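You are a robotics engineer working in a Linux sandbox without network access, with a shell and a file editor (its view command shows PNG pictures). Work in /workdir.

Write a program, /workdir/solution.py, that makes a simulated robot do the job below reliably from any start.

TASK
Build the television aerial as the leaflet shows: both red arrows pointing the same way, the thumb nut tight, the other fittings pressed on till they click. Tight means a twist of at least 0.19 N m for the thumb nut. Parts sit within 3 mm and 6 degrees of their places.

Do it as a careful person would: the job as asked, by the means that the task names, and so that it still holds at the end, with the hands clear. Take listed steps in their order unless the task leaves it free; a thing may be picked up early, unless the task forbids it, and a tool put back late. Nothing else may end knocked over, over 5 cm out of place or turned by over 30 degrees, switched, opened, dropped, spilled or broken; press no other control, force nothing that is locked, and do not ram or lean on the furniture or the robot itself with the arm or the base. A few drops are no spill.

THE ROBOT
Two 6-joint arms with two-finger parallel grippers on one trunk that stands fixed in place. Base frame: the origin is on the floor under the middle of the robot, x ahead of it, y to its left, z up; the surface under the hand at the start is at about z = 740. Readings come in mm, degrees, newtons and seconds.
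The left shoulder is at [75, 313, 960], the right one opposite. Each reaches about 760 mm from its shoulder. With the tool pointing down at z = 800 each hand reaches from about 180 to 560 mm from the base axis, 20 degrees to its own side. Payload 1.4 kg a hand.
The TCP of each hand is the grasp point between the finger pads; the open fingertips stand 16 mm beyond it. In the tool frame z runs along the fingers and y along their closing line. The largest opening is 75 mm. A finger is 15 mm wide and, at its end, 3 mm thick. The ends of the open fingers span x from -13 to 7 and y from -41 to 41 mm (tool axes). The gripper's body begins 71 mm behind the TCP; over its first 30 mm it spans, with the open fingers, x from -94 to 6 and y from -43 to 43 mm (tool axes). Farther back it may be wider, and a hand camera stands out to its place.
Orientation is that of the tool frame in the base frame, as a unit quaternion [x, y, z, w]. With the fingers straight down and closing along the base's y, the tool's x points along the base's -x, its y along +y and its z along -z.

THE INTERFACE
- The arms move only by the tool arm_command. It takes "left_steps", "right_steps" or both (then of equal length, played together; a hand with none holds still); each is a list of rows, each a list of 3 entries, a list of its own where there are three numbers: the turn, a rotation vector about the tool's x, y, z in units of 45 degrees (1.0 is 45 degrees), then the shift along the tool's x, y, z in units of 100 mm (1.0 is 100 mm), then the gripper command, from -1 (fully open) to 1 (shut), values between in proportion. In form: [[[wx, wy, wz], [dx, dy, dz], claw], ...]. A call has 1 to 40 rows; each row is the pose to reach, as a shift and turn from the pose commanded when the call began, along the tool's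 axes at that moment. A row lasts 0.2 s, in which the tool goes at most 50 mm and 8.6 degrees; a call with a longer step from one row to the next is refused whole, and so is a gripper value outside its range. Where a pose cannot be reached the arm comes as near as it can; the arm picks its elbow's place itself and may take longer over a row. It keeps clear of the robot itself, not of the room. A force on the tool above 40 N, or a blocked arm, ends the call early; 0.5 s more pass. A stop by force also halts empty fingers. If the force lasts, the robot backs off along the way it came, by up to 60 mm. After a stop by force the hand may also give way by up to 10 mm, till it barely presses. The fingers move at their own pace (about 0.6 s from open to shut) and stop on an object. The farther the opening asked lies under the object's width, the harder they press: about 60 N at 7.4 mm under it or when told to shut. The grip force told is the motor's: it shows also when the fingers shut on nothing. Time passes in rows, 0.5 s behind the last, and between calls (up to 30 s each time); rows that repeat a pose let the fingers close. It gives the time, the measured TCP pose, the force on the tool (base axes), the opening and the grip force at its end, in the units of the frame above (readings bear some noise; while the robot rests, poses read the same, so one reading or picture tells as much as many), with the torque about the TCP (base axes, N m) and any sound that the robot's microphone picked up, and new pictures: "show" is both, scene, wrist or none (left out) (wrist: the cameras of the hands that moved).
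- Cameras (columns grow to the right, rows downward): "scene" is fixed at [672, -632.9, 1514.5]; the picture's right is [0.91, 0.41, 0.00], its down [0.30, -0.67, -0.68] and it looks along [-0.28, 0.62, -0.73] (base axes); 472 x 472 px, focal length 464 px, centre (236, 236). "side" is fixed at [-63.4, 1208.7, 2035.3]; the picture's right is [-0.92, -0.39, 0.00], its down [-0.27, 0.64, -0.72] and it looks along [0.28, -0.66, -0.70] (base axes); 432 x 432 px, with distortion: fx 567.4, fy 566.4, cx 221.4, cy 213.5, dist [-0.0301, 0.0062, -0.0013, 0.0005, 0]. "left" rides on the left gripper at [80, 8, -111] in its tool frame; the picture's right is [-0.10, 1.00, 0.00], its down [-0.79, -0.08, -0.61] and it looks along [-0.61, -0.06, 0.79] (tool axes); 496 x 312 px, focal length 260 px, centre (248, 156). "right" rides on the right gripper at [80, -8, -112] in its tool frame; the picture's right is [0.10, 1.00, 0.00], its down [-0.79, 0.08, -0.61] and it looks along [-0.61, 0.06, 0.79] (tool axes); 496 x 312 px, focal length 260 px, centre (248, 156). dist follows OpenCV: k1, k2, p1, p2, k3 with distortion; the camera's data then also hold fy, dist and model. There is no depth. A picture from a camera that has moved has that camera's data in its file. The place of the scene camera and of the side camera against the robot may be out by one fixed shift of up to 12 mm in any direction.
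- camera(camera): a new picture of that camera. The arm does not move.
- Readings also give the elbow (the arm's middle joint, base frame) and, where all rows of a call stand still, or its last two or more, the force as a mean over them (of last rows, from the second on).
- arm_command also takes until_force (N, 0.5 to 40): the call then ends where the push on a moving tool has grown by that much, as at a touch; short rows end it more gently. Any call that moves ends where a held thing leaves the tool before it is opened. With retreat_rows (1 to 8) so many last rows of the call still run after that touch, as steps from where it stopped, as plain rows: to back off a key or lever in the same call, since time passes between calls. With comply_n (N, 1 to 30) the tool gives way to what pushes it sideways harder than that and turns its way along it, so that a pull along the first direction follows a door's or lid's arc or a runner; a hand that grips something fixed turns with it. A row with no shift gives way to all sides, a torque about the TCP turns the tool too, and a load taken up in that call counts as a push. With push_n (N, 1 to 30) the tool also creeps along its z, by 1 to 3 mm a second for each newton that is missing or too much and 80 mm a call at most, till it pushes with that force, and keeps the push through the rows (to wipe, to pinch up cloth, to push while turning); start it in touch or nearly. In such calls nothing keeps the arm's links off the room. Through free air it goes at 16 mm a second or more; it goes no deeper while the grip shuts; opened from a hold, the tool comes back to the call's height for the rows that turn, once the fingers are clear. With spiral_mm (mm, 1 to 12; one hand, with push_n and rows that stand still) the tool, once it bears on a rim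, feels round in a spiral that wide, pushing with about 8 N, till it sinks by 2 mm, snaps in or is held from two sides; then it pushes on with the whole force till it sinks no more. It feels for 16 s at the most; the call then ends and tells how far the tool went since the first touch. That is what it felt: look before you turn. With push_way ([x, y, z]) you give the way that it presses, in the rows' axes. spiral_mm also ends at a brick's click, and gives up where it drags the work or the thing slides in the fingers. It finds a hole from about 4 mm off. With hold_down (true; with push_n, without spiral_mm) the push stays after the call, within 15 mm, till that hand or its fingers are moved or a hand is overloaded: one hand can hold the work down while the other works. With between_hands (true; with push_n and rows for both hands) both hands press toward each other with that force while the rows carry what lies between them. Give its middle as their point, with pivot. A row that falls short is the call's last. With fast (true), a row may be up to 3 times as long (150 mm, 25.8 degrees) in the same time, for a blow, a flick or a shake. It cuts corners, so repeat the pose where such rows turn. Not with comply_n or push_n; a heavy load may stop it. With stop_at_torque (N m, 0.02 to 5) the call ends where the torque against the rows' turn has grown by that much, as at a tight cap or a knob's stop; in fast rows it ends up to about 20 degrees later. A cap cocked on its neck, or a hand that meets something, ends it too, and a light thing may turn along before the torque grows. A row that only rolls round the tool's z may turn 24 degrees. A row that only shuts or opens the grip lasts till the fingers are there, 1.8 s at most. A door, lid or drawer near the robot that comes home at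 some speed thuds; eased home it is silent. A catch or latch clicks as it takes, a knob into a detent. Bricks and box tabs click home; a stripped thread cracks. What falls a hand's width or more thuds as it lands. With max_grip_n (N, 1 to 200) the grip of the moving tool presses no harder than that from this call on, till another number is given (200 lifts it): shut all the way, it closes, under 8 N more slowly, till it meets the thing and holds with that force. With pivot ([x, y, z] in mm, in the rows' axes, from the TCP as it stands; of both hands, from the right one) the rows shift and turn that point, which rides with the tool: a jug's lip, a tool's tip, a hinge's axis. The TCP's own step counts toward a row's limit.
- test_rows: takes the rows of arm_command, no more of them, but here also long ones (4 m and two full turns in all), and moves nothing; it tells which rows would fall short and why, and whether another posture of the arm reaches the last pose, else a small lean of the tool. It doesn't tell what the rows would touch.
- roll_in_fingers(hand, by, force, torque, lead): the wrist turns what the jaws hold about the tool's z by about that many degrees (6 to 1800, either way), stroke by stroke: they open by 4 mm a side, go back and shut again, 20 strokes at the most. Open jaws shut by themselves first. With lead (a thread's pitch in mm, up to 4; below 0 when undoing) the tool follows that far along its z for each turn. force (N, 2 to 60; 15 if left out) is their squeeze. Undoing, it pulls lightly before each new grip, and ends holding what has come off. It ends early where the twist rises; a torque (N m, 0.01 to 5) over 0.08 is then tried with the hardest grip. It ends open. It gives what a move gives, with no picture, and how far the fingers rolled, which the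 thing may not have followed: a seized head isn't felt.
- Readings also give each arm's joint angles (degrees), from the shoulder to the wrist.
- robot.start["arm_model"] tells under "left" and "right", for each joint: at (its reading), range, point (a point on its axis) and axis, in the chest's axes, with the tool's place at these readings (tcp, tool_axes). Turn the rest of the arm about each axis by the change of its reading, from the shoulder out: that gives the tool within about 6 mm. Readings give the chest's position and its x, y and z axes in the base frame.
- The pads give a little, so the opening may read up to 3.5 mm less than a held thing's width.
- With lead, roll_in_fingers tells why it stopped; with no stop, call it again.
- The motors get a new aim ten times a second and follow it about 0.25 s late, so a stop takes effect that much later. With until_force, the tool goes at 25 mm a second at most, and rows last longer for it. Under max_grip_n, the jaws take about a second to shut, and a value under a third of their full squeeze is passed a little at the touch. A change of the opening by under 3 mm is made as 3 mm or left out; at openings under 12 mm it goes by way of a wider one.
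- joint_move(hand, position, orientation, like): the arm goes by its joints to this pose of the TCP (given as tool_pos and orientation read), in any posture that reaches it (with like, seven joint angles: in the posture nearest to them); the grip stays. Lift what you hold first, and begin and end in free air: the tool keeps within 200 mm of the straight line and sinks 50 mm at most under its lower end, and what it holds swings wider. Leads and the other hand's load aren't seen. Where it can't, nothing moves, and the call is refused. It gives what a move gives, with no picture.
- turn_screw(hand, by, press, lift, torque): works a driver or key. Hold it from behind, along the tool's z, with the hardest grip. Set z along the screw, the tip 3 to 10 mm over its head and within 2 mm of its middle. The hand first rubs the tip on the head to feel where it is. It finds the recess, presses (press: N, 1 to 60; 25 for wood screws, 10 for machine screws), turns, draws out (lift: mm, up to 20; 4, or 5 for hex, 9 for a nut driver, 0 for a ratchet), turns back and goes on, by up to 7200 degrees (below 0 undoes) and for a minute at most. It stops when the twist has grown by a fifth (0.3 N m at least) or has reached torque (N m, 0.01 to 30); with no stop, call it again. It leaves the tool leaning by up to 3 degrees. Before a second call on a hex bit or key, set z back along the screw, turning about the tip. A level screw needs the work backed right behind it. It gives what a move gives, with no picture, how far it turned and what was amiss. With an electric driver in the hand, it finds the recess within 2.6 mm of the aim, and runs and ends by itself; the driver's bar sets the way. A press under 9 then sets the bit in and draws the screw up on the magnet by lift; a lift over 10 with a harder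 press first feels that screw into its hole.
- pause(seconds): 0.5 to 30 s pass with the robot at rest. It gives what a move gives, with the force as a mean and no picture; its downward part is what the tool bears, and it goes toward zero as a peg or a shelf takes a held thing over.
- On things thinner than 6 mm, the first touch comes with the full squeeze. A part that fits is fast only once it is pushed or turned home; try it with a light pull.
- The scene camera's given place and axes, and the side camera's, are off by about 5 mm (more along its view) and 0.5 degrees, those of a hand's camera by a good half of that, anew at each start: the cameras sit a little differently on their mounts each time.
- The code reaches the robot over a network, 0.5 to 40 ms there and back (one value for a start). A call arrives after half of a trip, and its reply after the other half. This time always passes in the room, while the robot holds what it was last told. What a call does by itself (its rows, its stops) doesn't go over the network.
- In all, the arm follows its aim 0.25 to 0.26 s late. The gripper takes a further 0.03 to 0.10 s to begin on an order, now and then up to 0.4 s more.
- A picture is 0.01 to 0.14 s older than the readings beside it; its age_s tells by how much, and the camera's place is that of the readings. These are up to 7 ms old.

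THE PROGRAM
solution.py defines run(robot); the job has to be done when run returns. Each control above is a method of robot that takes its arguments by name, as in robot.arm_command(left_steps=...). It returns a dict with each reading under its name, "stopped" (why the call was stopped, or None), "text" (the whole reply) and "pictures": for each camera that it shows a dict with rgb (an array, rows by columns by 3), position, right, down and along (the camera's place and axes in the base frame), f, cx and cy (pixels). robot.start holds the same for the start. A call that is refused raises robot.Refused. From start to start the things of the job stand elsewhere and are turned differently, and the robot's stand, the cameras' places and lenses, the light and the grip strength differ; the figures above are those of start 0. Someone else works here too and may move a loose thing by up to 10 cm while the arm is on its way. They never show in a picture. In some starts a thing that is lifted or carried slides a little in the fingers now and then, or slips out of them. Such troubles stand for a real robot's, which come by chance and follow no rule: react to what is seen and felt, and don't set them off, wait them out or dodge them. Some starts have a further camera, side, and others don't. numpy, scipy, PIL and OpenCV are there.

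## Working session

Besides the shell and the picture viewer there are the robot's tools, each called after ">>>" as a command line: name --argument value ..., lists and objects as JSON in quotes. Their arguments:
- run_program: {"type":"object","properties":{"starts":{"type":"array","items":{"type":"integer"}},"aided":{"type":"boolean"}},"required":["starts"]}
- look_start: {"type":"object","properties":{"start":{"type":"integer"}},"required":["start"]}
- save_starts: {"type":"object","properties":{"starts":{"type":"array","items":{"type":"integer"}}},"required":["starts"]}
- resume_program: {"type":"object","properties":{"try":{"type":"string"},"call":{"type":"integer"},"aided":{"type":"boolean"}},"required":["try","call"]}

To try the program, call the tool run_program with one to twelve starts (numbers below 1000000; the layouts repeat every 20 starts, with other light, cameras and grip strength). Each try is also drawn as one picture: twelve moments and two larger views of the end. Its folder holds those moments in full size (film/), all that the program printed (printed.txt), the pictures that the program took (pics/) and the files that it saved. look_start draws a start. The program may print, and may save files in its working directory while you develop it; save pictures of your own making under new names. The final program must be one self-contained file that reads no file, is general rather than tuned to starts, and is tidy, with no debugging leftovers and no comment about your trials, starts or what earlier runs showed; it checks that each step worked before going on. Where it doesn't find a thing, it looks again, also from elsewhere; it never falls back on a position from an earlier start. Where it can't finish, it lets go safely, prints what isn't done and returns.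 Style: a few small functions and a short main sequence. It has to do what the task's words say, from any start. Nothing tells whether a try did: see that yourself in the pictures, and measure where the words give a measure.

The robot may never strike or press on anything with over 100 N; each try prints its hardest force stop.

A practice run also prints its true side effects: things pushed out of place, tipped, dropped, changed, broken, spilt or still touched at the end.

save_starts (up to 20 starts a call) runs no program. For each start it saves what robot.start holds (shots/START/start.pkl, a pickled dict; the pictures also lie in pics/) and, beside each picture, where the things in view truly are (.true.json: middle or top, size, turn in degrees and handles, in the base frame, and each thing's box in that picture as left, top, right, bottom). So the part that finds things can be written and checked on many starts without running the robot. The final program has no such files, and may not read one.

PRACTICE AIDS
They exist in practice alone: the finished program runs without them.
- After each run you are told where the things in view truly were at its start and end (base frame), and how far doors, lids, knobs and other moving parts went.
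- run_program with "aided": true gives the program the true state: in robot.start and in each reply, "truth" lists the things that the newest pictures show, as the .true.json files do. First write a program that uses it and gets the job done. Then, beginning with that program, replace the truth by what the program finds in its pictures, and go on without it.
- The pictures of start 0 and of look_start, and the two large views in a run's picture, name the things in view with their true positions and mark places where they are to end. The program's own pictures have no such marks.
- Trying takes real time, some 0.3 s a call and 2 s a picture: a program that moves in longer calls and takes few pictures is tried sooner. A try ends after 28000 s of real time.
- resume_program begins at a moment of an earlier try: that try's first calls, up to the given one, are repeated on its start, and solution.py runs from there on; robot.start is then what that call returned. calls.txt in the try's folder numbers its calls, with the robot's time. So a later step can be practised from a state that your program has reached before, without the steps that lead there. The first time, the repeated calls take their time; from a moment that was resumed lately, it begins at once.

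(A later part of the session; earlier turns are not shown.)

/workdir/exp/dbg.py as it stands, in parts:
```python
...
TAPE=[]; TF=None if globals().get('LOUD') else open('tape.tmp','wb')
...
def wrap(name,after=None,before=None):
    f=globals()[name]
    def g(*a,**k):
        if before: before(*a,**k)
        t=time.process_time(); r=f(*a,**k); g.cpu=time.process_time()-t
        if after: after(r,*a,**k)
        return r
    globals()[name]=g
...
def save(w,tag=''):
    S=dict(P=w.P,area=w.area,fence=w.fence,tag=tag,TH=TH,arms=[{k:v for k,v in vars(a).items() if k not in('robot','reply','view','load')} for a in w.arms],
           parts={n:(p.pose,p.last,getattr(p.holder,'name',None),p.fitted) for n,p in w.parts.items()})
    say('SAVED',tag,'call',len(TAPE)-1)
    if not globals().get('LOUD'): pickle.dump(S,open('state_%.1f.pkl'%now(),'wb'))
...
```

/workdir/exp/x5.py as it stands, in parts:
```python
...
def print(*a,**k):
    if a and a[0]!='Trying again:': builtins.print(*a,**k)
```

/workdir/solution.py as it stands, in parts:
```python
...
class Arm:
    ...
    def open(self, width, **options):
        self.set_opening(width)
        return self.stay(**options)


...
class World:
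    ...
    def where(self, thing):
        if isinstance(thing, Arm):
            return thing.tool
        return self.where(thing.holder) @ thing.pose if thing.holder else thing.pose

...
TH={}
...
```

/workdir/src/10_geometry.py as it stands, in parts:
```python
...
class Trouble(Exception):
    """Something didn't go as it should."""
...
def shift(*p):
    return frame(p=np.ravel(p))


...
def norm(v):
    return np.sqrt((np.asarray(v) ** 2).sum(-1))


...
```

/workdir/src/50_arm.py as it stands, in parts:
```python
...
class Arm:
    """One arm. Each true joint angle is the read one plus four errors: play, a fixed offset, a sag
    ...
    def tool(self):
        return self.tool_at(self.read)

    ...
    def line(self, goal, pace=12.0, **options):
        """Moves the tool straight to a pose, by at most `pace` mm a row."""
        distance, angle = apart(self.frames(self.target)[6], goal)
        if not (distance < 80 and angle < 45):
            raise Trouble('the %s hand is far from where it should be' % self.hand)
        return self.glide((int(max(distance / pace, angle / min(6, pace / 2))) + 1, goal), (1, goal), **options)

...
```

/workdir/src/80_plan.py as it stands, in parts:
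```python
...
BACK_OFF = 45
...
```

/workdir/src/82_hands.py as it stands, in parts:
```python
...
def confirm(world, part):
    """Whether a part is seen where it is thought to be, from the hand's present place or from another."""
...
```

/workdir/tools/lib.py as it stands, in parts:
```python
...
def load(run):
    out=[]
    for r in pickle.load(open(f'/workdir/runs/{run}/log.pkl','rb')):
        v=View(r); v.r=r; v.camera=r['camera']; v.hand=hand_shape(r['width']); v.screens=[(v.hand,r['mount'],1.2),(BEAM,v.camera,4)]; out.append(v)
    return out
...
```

>>> resume_program --try "046_start45" --call 267 --aided true

```text
start 45: the program ran to its end; ended at 637 s after 37 calls; force stops 0; side effects: none; picture: runs/058_start45/film.png
truly, at the start (base frame, mm): aerial foot middle [456.0, -41.0, 759.0], turned -52.0 degrees; aerial boom middle [267.0, 8.0, 749.0], turned -87.0 degrees; thick washer middle [334.0, -392.0, 750.0], turned 133.0 degrees; aerial mast middle [330.0, -248.0, 815.0], turned -90.0 degrees; gain knob middle [254.0, -211.0, 753.0], turned -2.0 degrees; thumb nut middle [270.0, -338.0, 755.0], turned 90.0 degrees; reflector grid middle [505.0, -328.0, 797.0], turned 0.0 degrees; loop dipole middle [420.0, -296.0, 760.0], turned 165.0 degrees; dipole lid middle [325.0, -322.0, 754.0], turned 171.0 degrees; director rod middle [354.0, 327.0, 760.0], turned -5.0 degrees; director rod middle [480.0, 316.0, 760.0], turned -5.0 degrees; director rod middle [313.0, 331.0, 760.0], turned -5.0 degrees; director rod middle [438.0, 320.0, 760.0], turned -5.0 degrees; director rod middle [232.0, 367.0, 747.0], turned -3.0 degrees; director rod middle [396.0, 323.0, 760.0], turned -5.0 degrees; director rod middle [540.0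, 338.0, 755.0], turned -4.0 degrees
truly, at the end (base frame, mm): aerial foot middle [413.0, 46.0, 759.0], turned 66.0 degrees; aerial boom middle [414.0, 48.0, 868.0], turned 64.0 degrees; thick washer middle [413.0, 46.0, 873.0], turned -178.0 degrees; aerial mast middle [413.0, 46.0, 815.0], turned 66.0 degrees; gain knob middle [401.0, -17.0, 776.0], turned -133.0 degrees; thumb nut middle [413.0, 46.0, 882.0], turned -75.0 degrees; reflector grid middle [505.0, -328.0, 797.0], turned 0.0 degrees; loop dipole middle [420.0, -296.0, 760.0], turned 165.0 degrees; dipole lid middle [325.0, -322.0, 754.0], turned 171.0 degrees; director rod middle [354.0, 327.0, 760.0], turned -5.0 degrees; director rod middle [480.0, 316.0, 760.0], turned -5.0 degrees; director rod middle [313.0, 331.0, 760.0], turned -5.0 degrees; director rod middle [438.0, 320.0, 760.0], turned -5.0 degrees; director rod middle [232.0, 367.0, 747.0], turned -3.0 degrees; director rod middle [396.0, 323.0, 760.0], turned -5.0 degrees; director rod middle [540.0, 338.0, 755.0], turned -4.0 degrees
restored /workdir/runs/046_start45/state_575.2.pkl 0.1
(array(0.85), 4) [119.   0.  16.]
held [-2.6  0.4 -0.4] 21.4 boom [410.0, 40.0, 867.0] 67.0 [858.0, 877.0] mast 66.0 foot 66.0 [740.0, 779.0] washer -176.0 nut -73.0
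turn 2 [ 2.1 -0.4  0.7] 21.4 boom [409.0, 40.0, 867.0] 67.0 [858.0, 877.0] mast 67.0 foot 66.0 [740.0, 779.0] washer -175.0 nut -73.0
turn 4 [ 2.5 -0.6  0. ] 21.4 boom [409.0, 40.0, 867.0] 67.0 [858.0, 877.0] mast 67.0 foot 67.0 [740.0, 779.0] washer -175.0 nut -72.0
turn 6 [ 2.1  1.8 -0.5] 21.4 boom [409.0, 41.0, 867.0] 69.0 [857.0, 878.0] mast 67.0 foot 67.0 [740.0, 779.0] washer -173.0 nut -71.0
turn 8 [ 2.4 -0.2  0.3] 21.4 boom [408.0, 42.0, 867.0] 71.0 [857.0, 878.0] mast 68.0 foot 68.0 [740.0, 779.0] washer -171.0 nut -69.0
turn 4 [-4.   2.  -1.8] 21.4 boom [408.0, 42.0, 868.0] 71.0 [857.0, 878.0] mast 68.0 foot 68.0 [740.0, 779.0] washer -171.0 nut -69.0
turn 0 [-2.7  1.  -2.7] 21.4 boom [412.0, 43.0, 867.0] 68.0 [857.0, 878.0] mast 66.0 foot 66.0 [740.0, 779.0] washer -174.0 nut -71.0
turn -4 [-2.   1.9 -0.8] 21.2 boom [416.0, 43.0, 867.0] 66.0 [858.0, 877.0] mast 63.0 foot 63.0 [740.0, 779.0] washer -176.0 nut -74.0
turn -8 [-1.8  1.8 -1.6] 21.2 boom [417.0, 43.0, 867.0] 63.0 [858.0, 877.0] mast 63.0 foot 63.0 [740.0, 779.0] washer -179.0 nut -76.0
turn -12 [-0.4  1.6 -0.2] 21.2 boom [418.0, 43.0, 867.0] 59.0 [858.0, 877.0] mast 62.0 foot 62.0 [740.0, 779.0] washer 177.0 nut -79.0
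turn -6 [ 5.   0.  -0.4] 21.2 boom [418.0, 43.0, 867.0] 60.0 [857.0, 878.0] mast 62.0 foot 62.0 [740.0, 779.0] washer 178.0 nut -79.0
turn 0 [4.1 1.8 1.6] 21.4 boom [414.0, 48.0, 867.0] 64.0 [857.0, 878.0] mast 66.0 foot 66.0 [740.0, 779.0] washer -178.0 nut -75.0
rss 72 MB cpu 1 s wall 179 s
```

```bash
cd /workdir && cp exp/bak/solution_054.py solution.py && cat > tools/stack.py <<'E'
import pickle,sys,glob,numpy as np
R=[]
for d in sorted(sum((glob.glob('/workdir/runs/%s/tape.pkl'%p) for p in sys.argv[1:]),[])):
    try: T=pickle.load(open(d,'rb'))
    except Exception: continue
    S=[];TH=[];H=[]
    for name,k,r in T:
        if 't' not in r: continue
        th={t['name']:t for t in r.get('truth') or []}
        if all(n in th for n in('thumb nut','aerial boom','aerial foot','thick washer','aerial mast')):
            n,f=th['thumb nut'],th['aerial foot']
            if 880<n['centre'][2]<888.5 and np.hypot(n['centre'][0]-f['centre'][0],n['centre'][1]-f['centre'][1])<4:
                h='left' if 'left_steps' in k else 'right'
                S.append(n['yaw']-f['yaw']); TH.append(th); H.append((h,r[h+'_tool_pos'],r[h+'_ft_force'],r[h+'_width'],r[h+'_orientation']))
    if len(S)<30: continue
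    dy=(np.diff(S)+330)%360-330; a=-np.r_[0,np.cumsum(dy)]
    if not 2100<a.max()<2400: continue
    I=np.where((a>1900)&(a<2085))[0]
    def m(f): return np.mean([f(TH[i]) for i in I],0)
    y=np.radians(m(lambda t:t['aerial foot']['yaw'])); Rm=np.array([[np.cos(y),np.sin(y)],[-np.sin(y),np.cos(y)]])
    off=lambda n:Rm@m(lambda t:np.subtract(t[n]['centre'],t['aerial mast']['centre'])[:2])
    q=np.array(H[I[-1]][4]); 
    R.append((a.max(),'%s %4.0f %5s boom %s dy%.1f t%d washer %s y%4.0f t%d nut %s mastyaw %.1f Fz %.1f slant %.0f'%(d.split('/')[-2],a.max(),H[I[-1]][0],(off('aerial boom')-[3,0]).round(1),m(lambda t:(t['aerial boom']['yaw']-t['aerial foot']['yaw']+180)%360-180),m(lambda t:t['aerial boom']['tilt']),off('thick washer').round(1),m(lambda t:(t['thick washer']['yaw']-t['aerial foot']['yaw'])%360),m(lambda t:t['thick washer']['tilt']),off('thumb nut').round(1),m(lambda t:(t['aerial mast']['yaw']-t['aerial foot']['yaw']+90)%360-90),np.mean([H[i][2][2] for i in I]),np.degrees(np.arccos(2*(q[0]**2+q[1]**2)-1)))))
for _,l in sorted(R): print(l)
E
python tools/stack.py '03[6-9]*' '04*' '05[0-3]*'
```

```text
039_start34 2126  left boom [ 0.1 -0.4] dy0.0 t0 washer [ 0.  -0.1] y 273 t0 nut [ 0. -0.] mastyaw 180.0 Fz 0.6 slant 30
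037_start21 2127  left boom [-0.1  0.2] dy1.0 t0 washer [-0.7  0.4] y 302 t0 nut [-0.   0.1] mastyaw 181.0 Fz 0.1 slant 29
045_start29 2127 right boom [-0.8  0.4] dy0.0 t0 washer [-0.8 -0.6] y 266 t0 nut [-0.4  0.5] mastyaw 180.0 Fz 0.8 slant 10
037_start23 2128  left boom [0.6 0.1] dy0.0 t0 washer [-0. -0.] y 257 t0 nut [0. 0.] mastyaw 0.0 Fz 0.5 slant 10
046_start46 2130  left boom [-0.3 -0.4] dy-1.0 t0 washer [0. 0.] y  59 t0 nut [ 0.  -0.4] mastyaw -1.0 Fz 0.8 slant 10
045_start43 2131  left boom [ 0.1 -0.3] dy0.0 t0 washer [0. 0.] y 286 t0 nut [0. 0.] mastyaw 0.0 Fz 0.6 slant 11
047_start57 2131  left boom [ 1.  -0.6] dy0.0 t0 washer [ 0.9 -0.2] y 259 t0 nut [0. 0.] mastyaw 0.0 Fz -0.0 slant 13
045_start24 2132  left boom [0.1 0.3] dy0.0 t0 washer [0. 0.] y 346 t0 nut [0. 0.] mastyaw 0.0 Fz 0.4 slant 6
039_start26 2133  left boom [0.3 0. ] dy0.0 t0 washer [0. 0.] y  42 t0 nut [ 0.  -0.1] mastyaw 1.0 Fz 0.5 slant 9
039_start32 2133  left boom [0.3 0.2] dy0.0 t0 washer [0.2 0.1] y 164 t0 nut [ 0.  -0.1] mastyaw 0.0 Fz 0.5 slant 16
045_start39 2133  left boom [-0.4 -0.1] dy0.0 t0 washer [0. 0.] y 278 t0 nut [-0.2 -0. ] mastyaw 0.0 Fz 0.5 slant 6
046_start45 2133  left boom [-0.7 -0.3] dy1.0 t0 washer [0.2 0.1] y 119 t0 nut [0. 0.] mastyaw 1.0 Fz 0.6 slant 8
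047_start50 2133  left boom [0.6 0.2] dy0.0 t0 washer [0. 0.] y 358 t0 nut [0. 0.] mastyaw 180.0 Fz 0.4 slant 16
037_start22 2134  left boom [-0.7 -0.1] dy0.0 t0 washer [ 0.1 -0.1] y 268 t0 nut [-0.1 -0.1] mastyaw 0.0 Fz 0.4 slant 8
039_start30 2134  left boom [ 0.4 -0.5] dy-1.0 t0 washer [0.6 0.1] y 235 t0 nut [ 0.4 -0.1] mastyaw 179.0 Fz 0.3 slant 6
044_start33 2134 right boom [0.6 0.1] dy1.0 t0 washer [ 0. -0.] y 359 t0 nut [0. 0.] mastyaw 1.0 Fz 0.7 slant 29
037_start27 2135  left boom [-0.  -0.4] dy0.0 t0 washer [0. 0.] y 153 t0 nut [ 0.1 -0. ] mastyaw 180.0 Fz 0.5 slant 19
044_start26 2135  left boom [0.4 0.4] dy-1.0 t0 washer [0. 0.] y  45 t0 nut [0.3 0.1] mastyaw 0.0 Fz 0.5 slant 7
044_start27 2135  left boom [-0.7  0.5] dy0.0 t0 washer [0. 0.] y 153 t0 nut [0. 0.] mastyaw 180.0 Fz 0.4 slant 19
047_start49 2135 right boom [-0.2 -0.4] dy0.0 t0 washer [ 0.5 -0.7] y  25 t0 nut [0. 0.] mastyaw 180.0 Fz 0.4 slant 11
047_start52 2135  left boom [0.6 0.4] dy-1.0 t0 washer [0. 0.] y  15 t0 nut [0.3 0.1] mastyaw 0.0 Fz 0.2 slant 18
045_start30 2136  left boom [ 0.3 -0.5] dy0.0 t0 washer [0. 0.] y 235 t0 nut [0. 0.] mastyaw 181.0 Fz 0.2 slant 5
046_start47 2136 right boom [0.1 0.3] dy0.0 t0 washer [-0.  -0.1] y 151 t0 nut [0. 0.] mastyaw 180.0 Fz 0.9 slant 20
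037_start28 2137  left boom [-0.2 -0.2] dy-0.8 t0 washer [-0. -1.] y 134 t0 nut [0. 0.] mastyaw 0.0 Fz 0.3 slant 4
045_start36 2137  left boom [ 0.3 -0.2] dy0.0 t0 washer [-0.9 -0.5] y 166 t0 nut [ 0.1 -0.2] mastyaw 181.0 Fz 0.6 slant 17
046_start40 2137  left boom [0.6 0. ] dy0.0 t0 washer [ 0.4 -0. ] y 328 t0 nut [ 0.2 -0. ] mastyaw 0.0 Fz 0.5 slant 19
046_start41 2137  left boom [-0.   0.5] dy1.0 t0 washer [0. 0.] y 301 t0 nut [0. 0.] mastyaw 181.0 Fz 0.4 slant 29
052_start53 2137 right boom [-0.4 -0.3] dy-1.0 t0 washer [-0.6 -0.2] y 325 t0 nut [-0. -0.] mastyaw -1.0 Fz 0.7 slant 20
044_start35 2138 right boom [ 0.1 -0.5] dy2.0 t0 washer [0. 0.] y 244 t0 nut [0. 0.] mastyaw 180.0 Fz 0.1 slant 34
039_start31 2139  left boom [ 0.1 -0.5] dy0.0 t0 washer [ 0.1 -0.6] y 256 t0 nut [ 0.  -0.2] mastyaw 0.0 Fz 1.0 slant 19
045_start31 2139  left boom [0.  0.3] dy0.0 t0 washer [1.  0.1] y 322 t0 nut [0. 0.] mastyaw 0.0 Fz 0.4 slant 18
046_start48 2139  left boom [-0.  -0.5] dy-1.0 t0 washer [-0.  -0.8] y  88 t0 nut [-0.  -0.4] mastyaw 179.0 Fz -0.1 slant 4
049_start53 2139 right boom [-0.1  0. ] dy-1.0 t0 washer [0. 0.] y 324 t0 nut [0. 0.] mastyaw -1.0 Fz 0.6 slant 20
039_start27 2140  left boom [0.1 0.3] dy1.0 t0 washer [ 1.  -0.2] y 348 t0 nut [0. 0.] mastyaw 181.0 Fz 0.6 slant 19
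046_start54 2146  left boom [ 0.2 -0.5] dy0.0 t0 washer [-0.2 -0. ] y 287 t0 nut [-0.3 -0.1] mastyaw 180.0 Fz -0.0 slant 19
044_start37 2150 right boom [-0.7 -0.1] dy0.0 t0 washer [-0.4  0.7] y 262 t0 nut [-0.1  0.2] mastyaw 0.0 Fz 1.3 slant 22
036_start25 2170  left boom [-0.6 -0. ] dy0.0 t0 washer [-0.8 -0.3] y  44 t0 nut [0. 0.] mastyaw 0.0 Fz 0.1 slant 7
044_start36 2177  left boom [ 0.3 -0. ] dy0.0 t0 washer [-0.9 -0.4] y 165 t0 nut [ 0. -0.] mastyaw 180.0 Fz 0.1 slant 21
045_start38 2196  left boom [ 0.6 -0.4] dy0.6 t0 washer [-0.9 -0.4] y 348 t0 nut [0. 0.] mastyaw 0.0 Fz 0.9 slant 11
037_start26 2222  left boom [0.2 0.1] dy0.0 t0 washer [-0.1  0.3] y  40 t0 nut [ 0.  -0.1] mastyaw 1.0 Fz 0.4 slant 10
039_start29 2224 right boom [ 0.3 -0.1] dy1.0 t0 washer [ 0.6 -0.8] y 252 t0 nut [0. 0.] mastyaw 180.0 Fz 0.7 slant 9
037_start20 2229  left boom [ 0.5 -0.4] dy-1.0 t0 washer [ 0.7 -0.6] y 328 t0 nut [ 0.4 -0.1] mastyaw 0.0 Fz 1.1 slant 19
046_start42 2230  left boom [0.1 0.3] dy-1.0 t0 washer [-0.1  0.3] y 102 t0 nut [0. 0.] mastyaw -1.0 Fz 0.1 slant 11
047_start62 2249  left boom [-0.2  0.6] dy0.0 t0 washer [-1.   0.1] y 120 t0 nut [-0.  0.] mastyaw 1.0 Fz 0.2 slant 19
036_start23 2250  left boom [-0.8  0.4] dy1.0 t0 washer [0.3 0.2] y 257 t0 nut [0. 0.] mastyaw 1.0 Fz -0.1 slant 10
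036_start22 2266  left boom [0.2 0.3] dy-0.0 t0 washer [-0.1  0.1] y 117 t0 nut [0. 0.] mastyaw 0.0 Fz 0.4 slant 19
```

```bash
cd /workdir && cat > exp/x8.py <<'E'
# nut step with a checkpoint shortly before the nut bears
LAST='nut'
ANG=[0,None]
class Halt(Exception): pass
_tk2=Arm.take
def _tk3(self,reply):
    r=_tk2(self,reply); n=TH.get('nut')
    if n and 880<n['centre'][2]<888.5 and 'foot' in TH and norm(np.subtract(n['centre'],TH['foot']['centre'])[:2])<4:
        y=n['yaw']-TH['foot']['yaw']
        if ANG[1] is not None: ANG[0]-=(y-ANG[1]+330)%360-330 if not BACK[0] else (y-ANG[1]+30)%360-30
        ANG[1]=y
    return r
BACK=[0]
Arm.take=_tk3
_tn=turn_nut
def turn_nut(w,arm,grip,yaws):
    r=_tn(w,arm,grip,yaws)
    if ANG[0]>1830 and not HALTED:
        HALTED.append(1); arm.open(38); arm.line(arm.tool@shift(-BACK_OFF*Z),8,free=False,show=True); confirm(w,w.parts['nut'])
        save(w,'washer'); print('checkpoint call',len(TAPE)-1,'angle',ANG[0]); raise Trouble('checkpoint')
    return r
HALTED=[]
wrap('twist',lambda r,w,a,g,y,l,**o:o.get('free',1) or ANG[0]<2060 or print('%d:%.2f(%d,%d)'%(ANG[0],a.torque[2],TH['boom']['centre'][2]-860,TH['boom']['yaw']-TH['foot']['yaw']),end=' '))
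E
./mk dbg r1 x8
```

```text
(no output)
```

>>> resume_program --try "046_start42" --call 125 --aided true

```text
start 42: the program ran to its end; ended at 630 s after 178 calls; force stops 0; side effects: none; picture: runs/059_start42/film.png
truly, at the start (base frame, mm): aerial foot middle [509.0, 52.0, 759.0], turned -76.0 degrees; aerial boom middle [321.0, 117.0, 749.0], turned -91.0 degrees; thick washer middle [336.0, -275.0, 750.0], turned 162.0 degrees; aerial mast middle [385.0, -140.0, 815.0], turned -91.0 degrees; gain knob middle [423.0, -345.0, 748.0], turned -151.0 degrees; thumb nut middle [369.0, -200.0, 755.0], turned -33.0 degrees; reflector grid middle [559.0, -222.0, 797.0], turned -1.0 degrees; loop dipole middle [479.0, -221.0, 760.0], turned -1.0 degrees; dipole lid middle [394.0, -260.0, 754.0], turned -1.0 degrees; director rod middle [401.0, 425.0, 760.0], turned 2.0 degrees; director rod middle [527.0, 428.0, 760.0], turned 2.0 degrees; director rod middle [359.0, 424.0, 760.0], turned 2.0 degrees; director rod middle [480.0, 442.0, 755.0], turned 24.0 degrees; director rod middle [317.0, 422.0, 760.0], turned 2.0 degrees; director rod middle [443.0, 426.0, 760.0], turned 2.0 degrees; director rod middle [574.0, 381.0, 755.0], turned 166.0 degrees
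truly, at the end (base frame, mm): aerial foot middle [450.0, 61.0, 759.0], turned 66.0 degrees; aerial boom middle [452.0, 64.0, 867.0], turned 61.0 degrees; thick washer middle [451.0, 61.0, 872.0], turned 161.0 degrees; aerial mast middle [450.0, 61.0, 815.0], turned 65.0 degrees; gain knob middle [438.0, -2.0, 776.0], turned -114.0 degrees; thumb nut middle [450.0, 61.0, 882.0], turned -57.0 degrees; reflector grid middle [559.0, -222.0, 797.0], turned -1.0 degrees; loop dipole middle [479.0, -221.0, 760.0], turned -1.0 degrees; dipole lid middle [347.0, -249.0, 754.0], turned -5.0 degrees; director rod middle [401.0, 425.0, 760.0], turned 2.0 degrees; director rod middle [527.0, 428.0, 760.0], turned 2.0 degrees; director rod middle [359.0, 424.0, 760.0], turned 2.0 degrees; director rod middle [480.0, 442.0, 755.0], turned 24.0 degrees; director rod middle [317.0, 422.0, 760.0], turned 2.0 degrees; director rod middle [443.0, 426.0, 760.0], turned 2.0 degrees; director rod middle [574.0, 381.0, 755.0], turned 166.0 degrees
restored /workdir/runs/046_start42/state_310.0.pkl 0.23
checkpoint call 121 angle 1906.0
Trying again: checkpoint
2063:0.03(8,-1) 2076:0.09(8,-1) 2090:0.05(8,-1) 2104:0.07(8,-1) 2118:0.05(7,-1) 2132:0.07(7,-1) 2145:0.15(7,-2) 2149:0.03(7,-2) 2163:0.10(7,-2) 2176:0.13(7,-2) 2190:0.10(7,-2) 2203:0.17(7,-3) 2206:0.21(7,-3) 2210:0.20(7,-3) 2214:0.26(7,-3) 2218:0.20(7,-4) 2221:0.27(7,-4) 2225:0.32(7,-4) 2229:0.30(7,-4) 2233:0.39(7,-5) rss 97 MB cpu 12 s wall 177 s
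```

```bash
cd /workdir && cat > tools/nutfull.py <<'E'
import pickle,sys,glob,numpy as np
np.set_printoptions(precision=2,suppress=True)
d=glob.glob('/workdir/runs/%s/tape.pkl'%sys.argv[1])[0]; lo=float(sys.argv[2]); a=float(sys.argv[3]) if sys.argv[3:] else 0
T=pickle.load(open(d,'rb')); last=None; n_after=0
for name,k,r in T:
    if 't' not in r: continue
    th={t['name']:t for t in r.get('truth') or []}
    if all(n in th for n in('thumb nut','aerial boom','aerial foot','thick washer')):
        n,b,f,w=th['thumb nut'],th['aerial boom'],th['aerial foot'],th['thick washer']
        if 880<n['centre'][2]<888.5 and np.hypot(n['centre'][0]-f['centre'][0],n['centre'][1]-f['centre'][1])<4:
            y=n['yaw']-f['yaw']
            if last is not None: a-=(y-last+330)%360-330
            last=y; h='left' if 'left_steps' in k else 'right'
            if a>lo:
                n_after+=r[h+'_width']>36
                if n_after>14: break
                print('%.1f %4d'%(r['t'],a),'Tz %5.2f'%r[h+'_torque'][2],'F',r[h+'_ft_force'],'w',r[h+'_width'],'z',r[h+'_tool_pos'][2],'boom',*map(int,b['centre']),int(b['yaw']),*map(int,b['foot_top_z']),'wash',*map(int,w['centre']),int(w['yaw']),'nut',*map(int,n['centre']),'foot',*map(int,f['centre'][:2]),int(f['yaw']))
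E
python tools/nutfull.py 045_start38 2085 | head -36; python tools/nutfull.py 044_start36 2085 | head -22; sed -n 244,248p runs/059_start42/calls.txt; ls runs/059_start42/state*
```

```text
585.4 2092 Tz  0.12 F [0.1, -0.4, -0.1] w 26.2 z 892.6 boom 364 3 868 64 858 877 wash 362 -1 873 51 nut 362 0 882 foot 362 0 64
586.5 2106 Tz  0.15 F [1.5, -1.0, 0.1] w 26.2 z 892.7 boom 363 3 868 64 858 877 wash 362 -1 873 51 nut 362 0 882 foot 362 0 64
587.5 2110 Tz  0.21 F [1.6, -0.3, 0.7] w 26.2 z 892.7 boom 363 3 868 64 858 877 wash 362 -1 873 51 nut 362 0 882 foot 362 0 64
588.4 2113 Tz  0.17 F [0.7, -1.8, 0.1] w 26.2 z 892.7 boom 363 3 868 64 858 877 wash 362 -1 873 51 nut 362 0 882 foot 362 0 64
589.3 2117 Tz  0.22 F [1.1, -2.6, 0.3] w 26.2 z 892.7 boom 363 3 868 64 858 877 wash 362 -1 873 51 nut 362 0 882 foot 362 0 64
590.2 2121 Tz  0.25 F [0.2, -1.1, -0.5] w 26.2 z 892.7 boom 364 3 868 64 858 877 wash 362 -1 873 51 nut 362 0 882 foot 362 0 64
591.1 2126 Tz  0.11 F [1.6, -2.0, 0.8] w 26.2 z 892.6 boom 363 3 867 64 858 877 wash 362 -1 872 51 nut 362 0 882 foot 362 0 64
592.3 2140 Tz  0.09 F [0.7, -1.2, -0.3] w 26.2 z 892.6 boom 363 3 867 64 858 877 wash 362 -1 872 51 nut 362 0 882 foot 362 0 64
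593.4 2152 Tz  0.21 F [-0.4, 1.1, 0.5] w 26.2 z 892.5 boom 364 3 867 64 858 877 wash 362 -1 872 51 nut 362 0 882 foot 362 0 64
594.3 2157 Tz  0.13 F [-0.2, 0.3, -0.1] w 26.2 z 892.5 boom 364 3 867 64 858 877 wash 362 -1 872 51 nut 362 0 882 foot 362 0 64
595.4 2171 Tz  0.11 F [0.0, 0.0, -0.4] w 26.2 z 892.6 boom 364 3 868 64 858 877 wash 362 -1 873 51 nut 362 0 882 foot 362 0 64
596.6 2181 Tz  0.21 F [0.9, 0.0, -0.6] w 26.2 z 892.7 boom 363 3 867 64 858 877 wash 362 0 872 51 nut 362 0 882 foot 362 0 63
597.5 2185 Tz  0.18 F [0.3, 0.3, 0.3] w 26.2 z 892.7 boom 363 3 867 64 858 877 wash 362 -1 872 51 nut 362 0 882 foot 362 0 63
598.4 2190 Tz  0.13 F [2.9, -1.8, 0.3] w 26.2 z 892.9 boom 364 3 867 64 858 877 wash 362 0 872 51 nut 362 0 882 foot 362 0 63
599.5 2195 Tz  0.65 F [-2.2, 0.3, -0.7] w 26.2 z 892.9 boom 363 6 868 60 858 877 wash 361 3 873 46 nut 361 3 882 foot 361 3 59
600.9 2196 Tz  0.11 F [0.4, -0.2, -0.1] w 26.2 z 892.9 boom 363 6 868 59 858 877 wash 360 3 873 46 nut 361 4 882 foot 361 4 59
601.8 2195 Tz  0.00 F [1.1, -1.0, 0.0] w 38.4 z 892.9 boom 363 6 868 59 858 877 wash 361 3 873 46 nut 361 4 882 foot 361 4 59
603.7 2195 Tz  0.02 F [0.2, 0.1, -0.2] w 38.4 z 936.3 boom 363 6 868 59 858 877 wash 361 3 873 46 nut 361 4 882 foot 361 4 59
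608.1 2195 Tz -0.01 F [-0.7, -0.2, -0.9] w 38.4 z 998.7 boom 363 6 868 59 858 877 wash 361 3 873 46 nut 361 4 882 foot 361 4 59
611.7 2195 Tz  0.04 F [3.9, 1.0, 0.4] w 42.6 z 922.4 boom 363 6 868 59 858 877 wash 361 3 873 46 nut 361 4 882 foot 361 4 59
614.8 2195 Tz -0.01 F [0.0, 0.4, 0.3] w 42.6 z 827.3 boom 363 6 868 59 858 877 wash 361 3 873 46 nut 361 4 882 foot 361 4 59
619.8 2195 Tz -0.01 F [0.6, 0.3, 0.4] w 51.7 z 810.5 boom 363 6 868 59 858 877 wash 361 3 873 46 nut 361 4 882 foot 361 4 59
621.2 2195 Tz -0.01 F [-0.1, 0.0, 0.9] w 51.7 z 781.0 boom 363 6 868 59 858 877 wash 361 3 873 46 nut 361 4 882 foot 361 4 59
622.4 2195 Tz  0.01 F [-0.5, -0.1, 0.8] w 51.7 z 775.7 boom 363 6 868 59 858 877 wash 361 3 873 46 nut 361 4 882 foot 361 4 59
623.9 2195 Tz -0.01 F [0.4, 0.0, 1.7] w 51.7 z 765.4 boom 363 6 868 59 858 877 wash 361 3 873 46 nut 361 4 882 foot 361 4 59
625.4 2195 Tz  0.05 F [0.2, -1.2, 1.0] w 35.3 z 765.4 boom 363 6 868 59 858 877 wash 361 3 873 46 nut 361 4 882 foot 361 4 59
626.7 2195 Tz  0.02 F [-0.6, 0.4, -0.3] w 35.3 z 773.2 boom 363 6 868 59 858 877 wash 361 3 873 46 nut 361 4 882 foot 361 4 59
627.8 2195 Tz  0.00 F [0.4, 0.6, -1.0] w 35.3 z 789.2 boom 363 6 868 59 858 877 wash 361 3 873 46 nut 361 4 882 foot 361 4 59
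632.5 2195 Tz -0.02 F [-0.2, -0.8, 0.9] w 35.3 z 918.8 boom 363 6 868 59 858 877 wash 361 3 873 46 nut 361 4 882 foot 361 4 59
634.4 2195 Tz -0.01 F [1.3, -0.3, -0.4] w 35.3 z 904.8 boom 363 6 868 59 858 877 wash 361 3 873 46 nut 361 4 882 foot 361 4 59
636.0 2195 Tz -0.01 F [0.8, 0.1, 0.7] w 35.3 z 902.7 boom 363 6 868 59 858 877 wash 361 3 873 46 nut 361 4 882 foot 361 4 59
637.0 2195 Tz -0.01 F [-0.3, 0.3, -0.1] w 35.3 z 900.4 boom 363 6 868 59 858 877 wash 361 3 873 46 nut 361 4 882 foot 361 4 59
637.9 2195 Tz  0.02 F [-0.3, 0.1, 0.7] w 35.3 z 901.4 boom 363 6 868 59 858 877 wash 361 3 873 46 nut 361 4 882 foot 361 4 59
640.6 2195 Tz -0.02 F [0.5, 0.0, 0.6] w 35.3 z 892.9 boom 363 6 868 59 858 877 wash 361 3 873 46 nut 361 4 882 foot 361 4 59
641.6 2195 Tz -0.02 F [-0.5, -0.4, 1.4] w 35.3 z 892.0 boom 363 6 868 59 858 877 wash 360 3 872 46 nut 361 3 882 foot 361 4 59
642.9 2195 Tz -0.01 F [1.0, 0.2, 7.8] w 35.3 z 891.6 boom 363 6 868 59 858 877 wash 360 3 872 46 nut 361 3 882 foot 361 4 59
621.9 2089 Tz  0.13 F [-4.5, 1.9, 0.0] w 26.4 z 896.3 boom 451 33 868 67 858 877 wash 449 29 873 -129 nut 449 30 882 foot 449 30 67
623.1 2102 Tz  0.08 F [-3.4, 0.8, 0.1] w 26.4 z 896.3 boom 451 32 868 67 858 878 wash 450 29 873 -129 nut 450 29 882 foot 449 30 67
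624.0 2106 Tz  0.07 F [-2.5, 0.5, -0.6] w 26.4 z 896.2 boom 451 33 868 67 858 877 wash 449 29 873 -129 nut 450 30 882 foot 449 30 67
625.4 2106 Tz  0.01 F [-1.4, 0.8, 1.0] w 26.4 z 896.2 boom 451 33 868 67 858 877 wash 449 29 873 -129 nut 449 30 882 foot 449 30 67
626.3 2106 Tz -0.03 F [0.3, -0.3, -0.4] w 38.5 z 894.1 boom 450 33 868 67 858 877 wash 449 29 873 -129 nut 449 30 882 foot 449 30 67
630.7 2106 Tz  0.01 F [-3.4, 2.6, -1.2] w 38.5 z 895.4 boom 450 33 868 67 858 877 wash 449 29 873 -129 nut 449 30 882 foot 449 30 67
631.9 2106 Tz  0.03 F [3.7, -2.4, 0.9] w 38.5 z 893.0 boom 450 33 868 67 858 877 wash 449 29 873 -129 nut 449 30 882 foot 449 30 67
632.9 2106 Tz  0.05 F [2.1, -1.7, 0.2] w 26.2 z 892.4 boom 450 33 867 67 858 877 wash 449 29 872 -129 nut 449 30 882 foot 449 30 67
634.0 2119 Tz  0.18 F [1.6, -2.0, 0.9] w 26.2 z 892.4 boom 450 33 868 67 858 877 wash 449 29 873 -129 nut 449 30 882 foot 449 30 67
635.0 2123 Tz  0.16 F [1.0, -1.6, -0.2] w 26.2 z 892.3 boom 450 33 867 67 858 877 wash 449 29 872 -129 nut 449 30 882 foot 449 30 67
635.9 2127 Tz  0.16 F [-3.3, 1.5, -1.0] w 26.2 z 892.2 boom 450 33 867 67 858 877 wash 449 29 872 -129 nut 449 30 882 foot 449 30 67
636.9 2131 Tz  0.09 F [-0.1, -0.7, -0.6] w 26.2 z 892.5 boom 451 33 867 67 858 877 wash 449 29 872 -129 nut 449 30 882 foot 449 30 67
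638.0 2145 Tz  0.08 F [0.6, -1.5, 0.3] w 26.2 z 892.6 boom 450 33 867 67 858 877 wash 449 29 872 -129 nut 449 30 882 foot 449 30 67
639.1 2158 Tz  0.16 F [0.7, -1.6, 0.7] w 26.0 z 892.7 boom 450 33 867 66 857 877 wash 449 29 872 -129 nut 449 30 882 foot 449 30 67
640.1 2162 Tz  0.13 F [0.6, -0.9, 0.0] w 26.0 z 892.7 boom 450 33 867 66 857 877 wash 449 29 872 -129 nut 449 30 882 foot 449 30 67
641.2 2176 Tz  0.12 F [3.6, -4.1, 0.8] w 26.0 z 893.2 boom 450 33 867 66 858 877 wash 449 29 872 -129 nut 449 30 882 foot 449 30 67
642.4 2177 Tz  0.63 F [-2.1, 0.1, 0.2] w 26.2 z 892.7 boom 446 43 868 59 858 877 wash 444 40 873 -136 nut 444 40 882 foot 444 40 60
643.7 2177 Tz  0.04 F [-2.2, 2.1, -0.4] w 26.2 z 892.6 boom 446 43 868 59 858 877 wash 444 40 873 -136 nut 444 40 882 foot 444 40 60
644.7 2177 Tz  0.04 F [0.3, 0.3, 0.1] w 38.1 z 893.3 boom 446 43 868 59 858 877 wash 444 40 873 -136 nut 444 40 882 foot 444 40 60
646.6 2177 Tz  0.03 F [0.2, 0.1, 0.0] w 38.1 z 933.6 boom 446 43 868 59 858 877 wash 444 40 873 -136 nut 444 40 882 foot 444 40 60
650.8 2177 Tz -0.05 F [0.7, -0.2, 1.1] w 38.1 z 999.0 boom 446 43 868 59 858 877 wash 444 40 873 -136 nut 444 40 882 foot 444 40 60
655.3 2177 Tz  0.01 F [-1.9, -1.1, -0.5] w 42.7 z 941.5 boom 446 43 868 59 858 877 wash 444 40 873 -136 nut 444 40 882 foot 444 40 60
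244 545.6 s arm_command
245 546.6 s arm_command
246 548.5 s arm_command
247 550.2 s arm_command
248 551.5 s arm_command
runs/059_start42/state_548.5.pkl
runs/059_start42/state_618.9.pklException ignored on flushing sys.stdout:
BrokenPipeError: [Errno 32] Broken pipe
Exception ignored on flushing sys.stdout:
BrokenPipeError: [Errno 32] Broken pipe
```

```bash
cd /workdir && ./mk dbg r1 && df -h . | tail -1 && du -sh runs
```

```text
/dev/vda        252G   12G   70G  15% /
11G	runs
```

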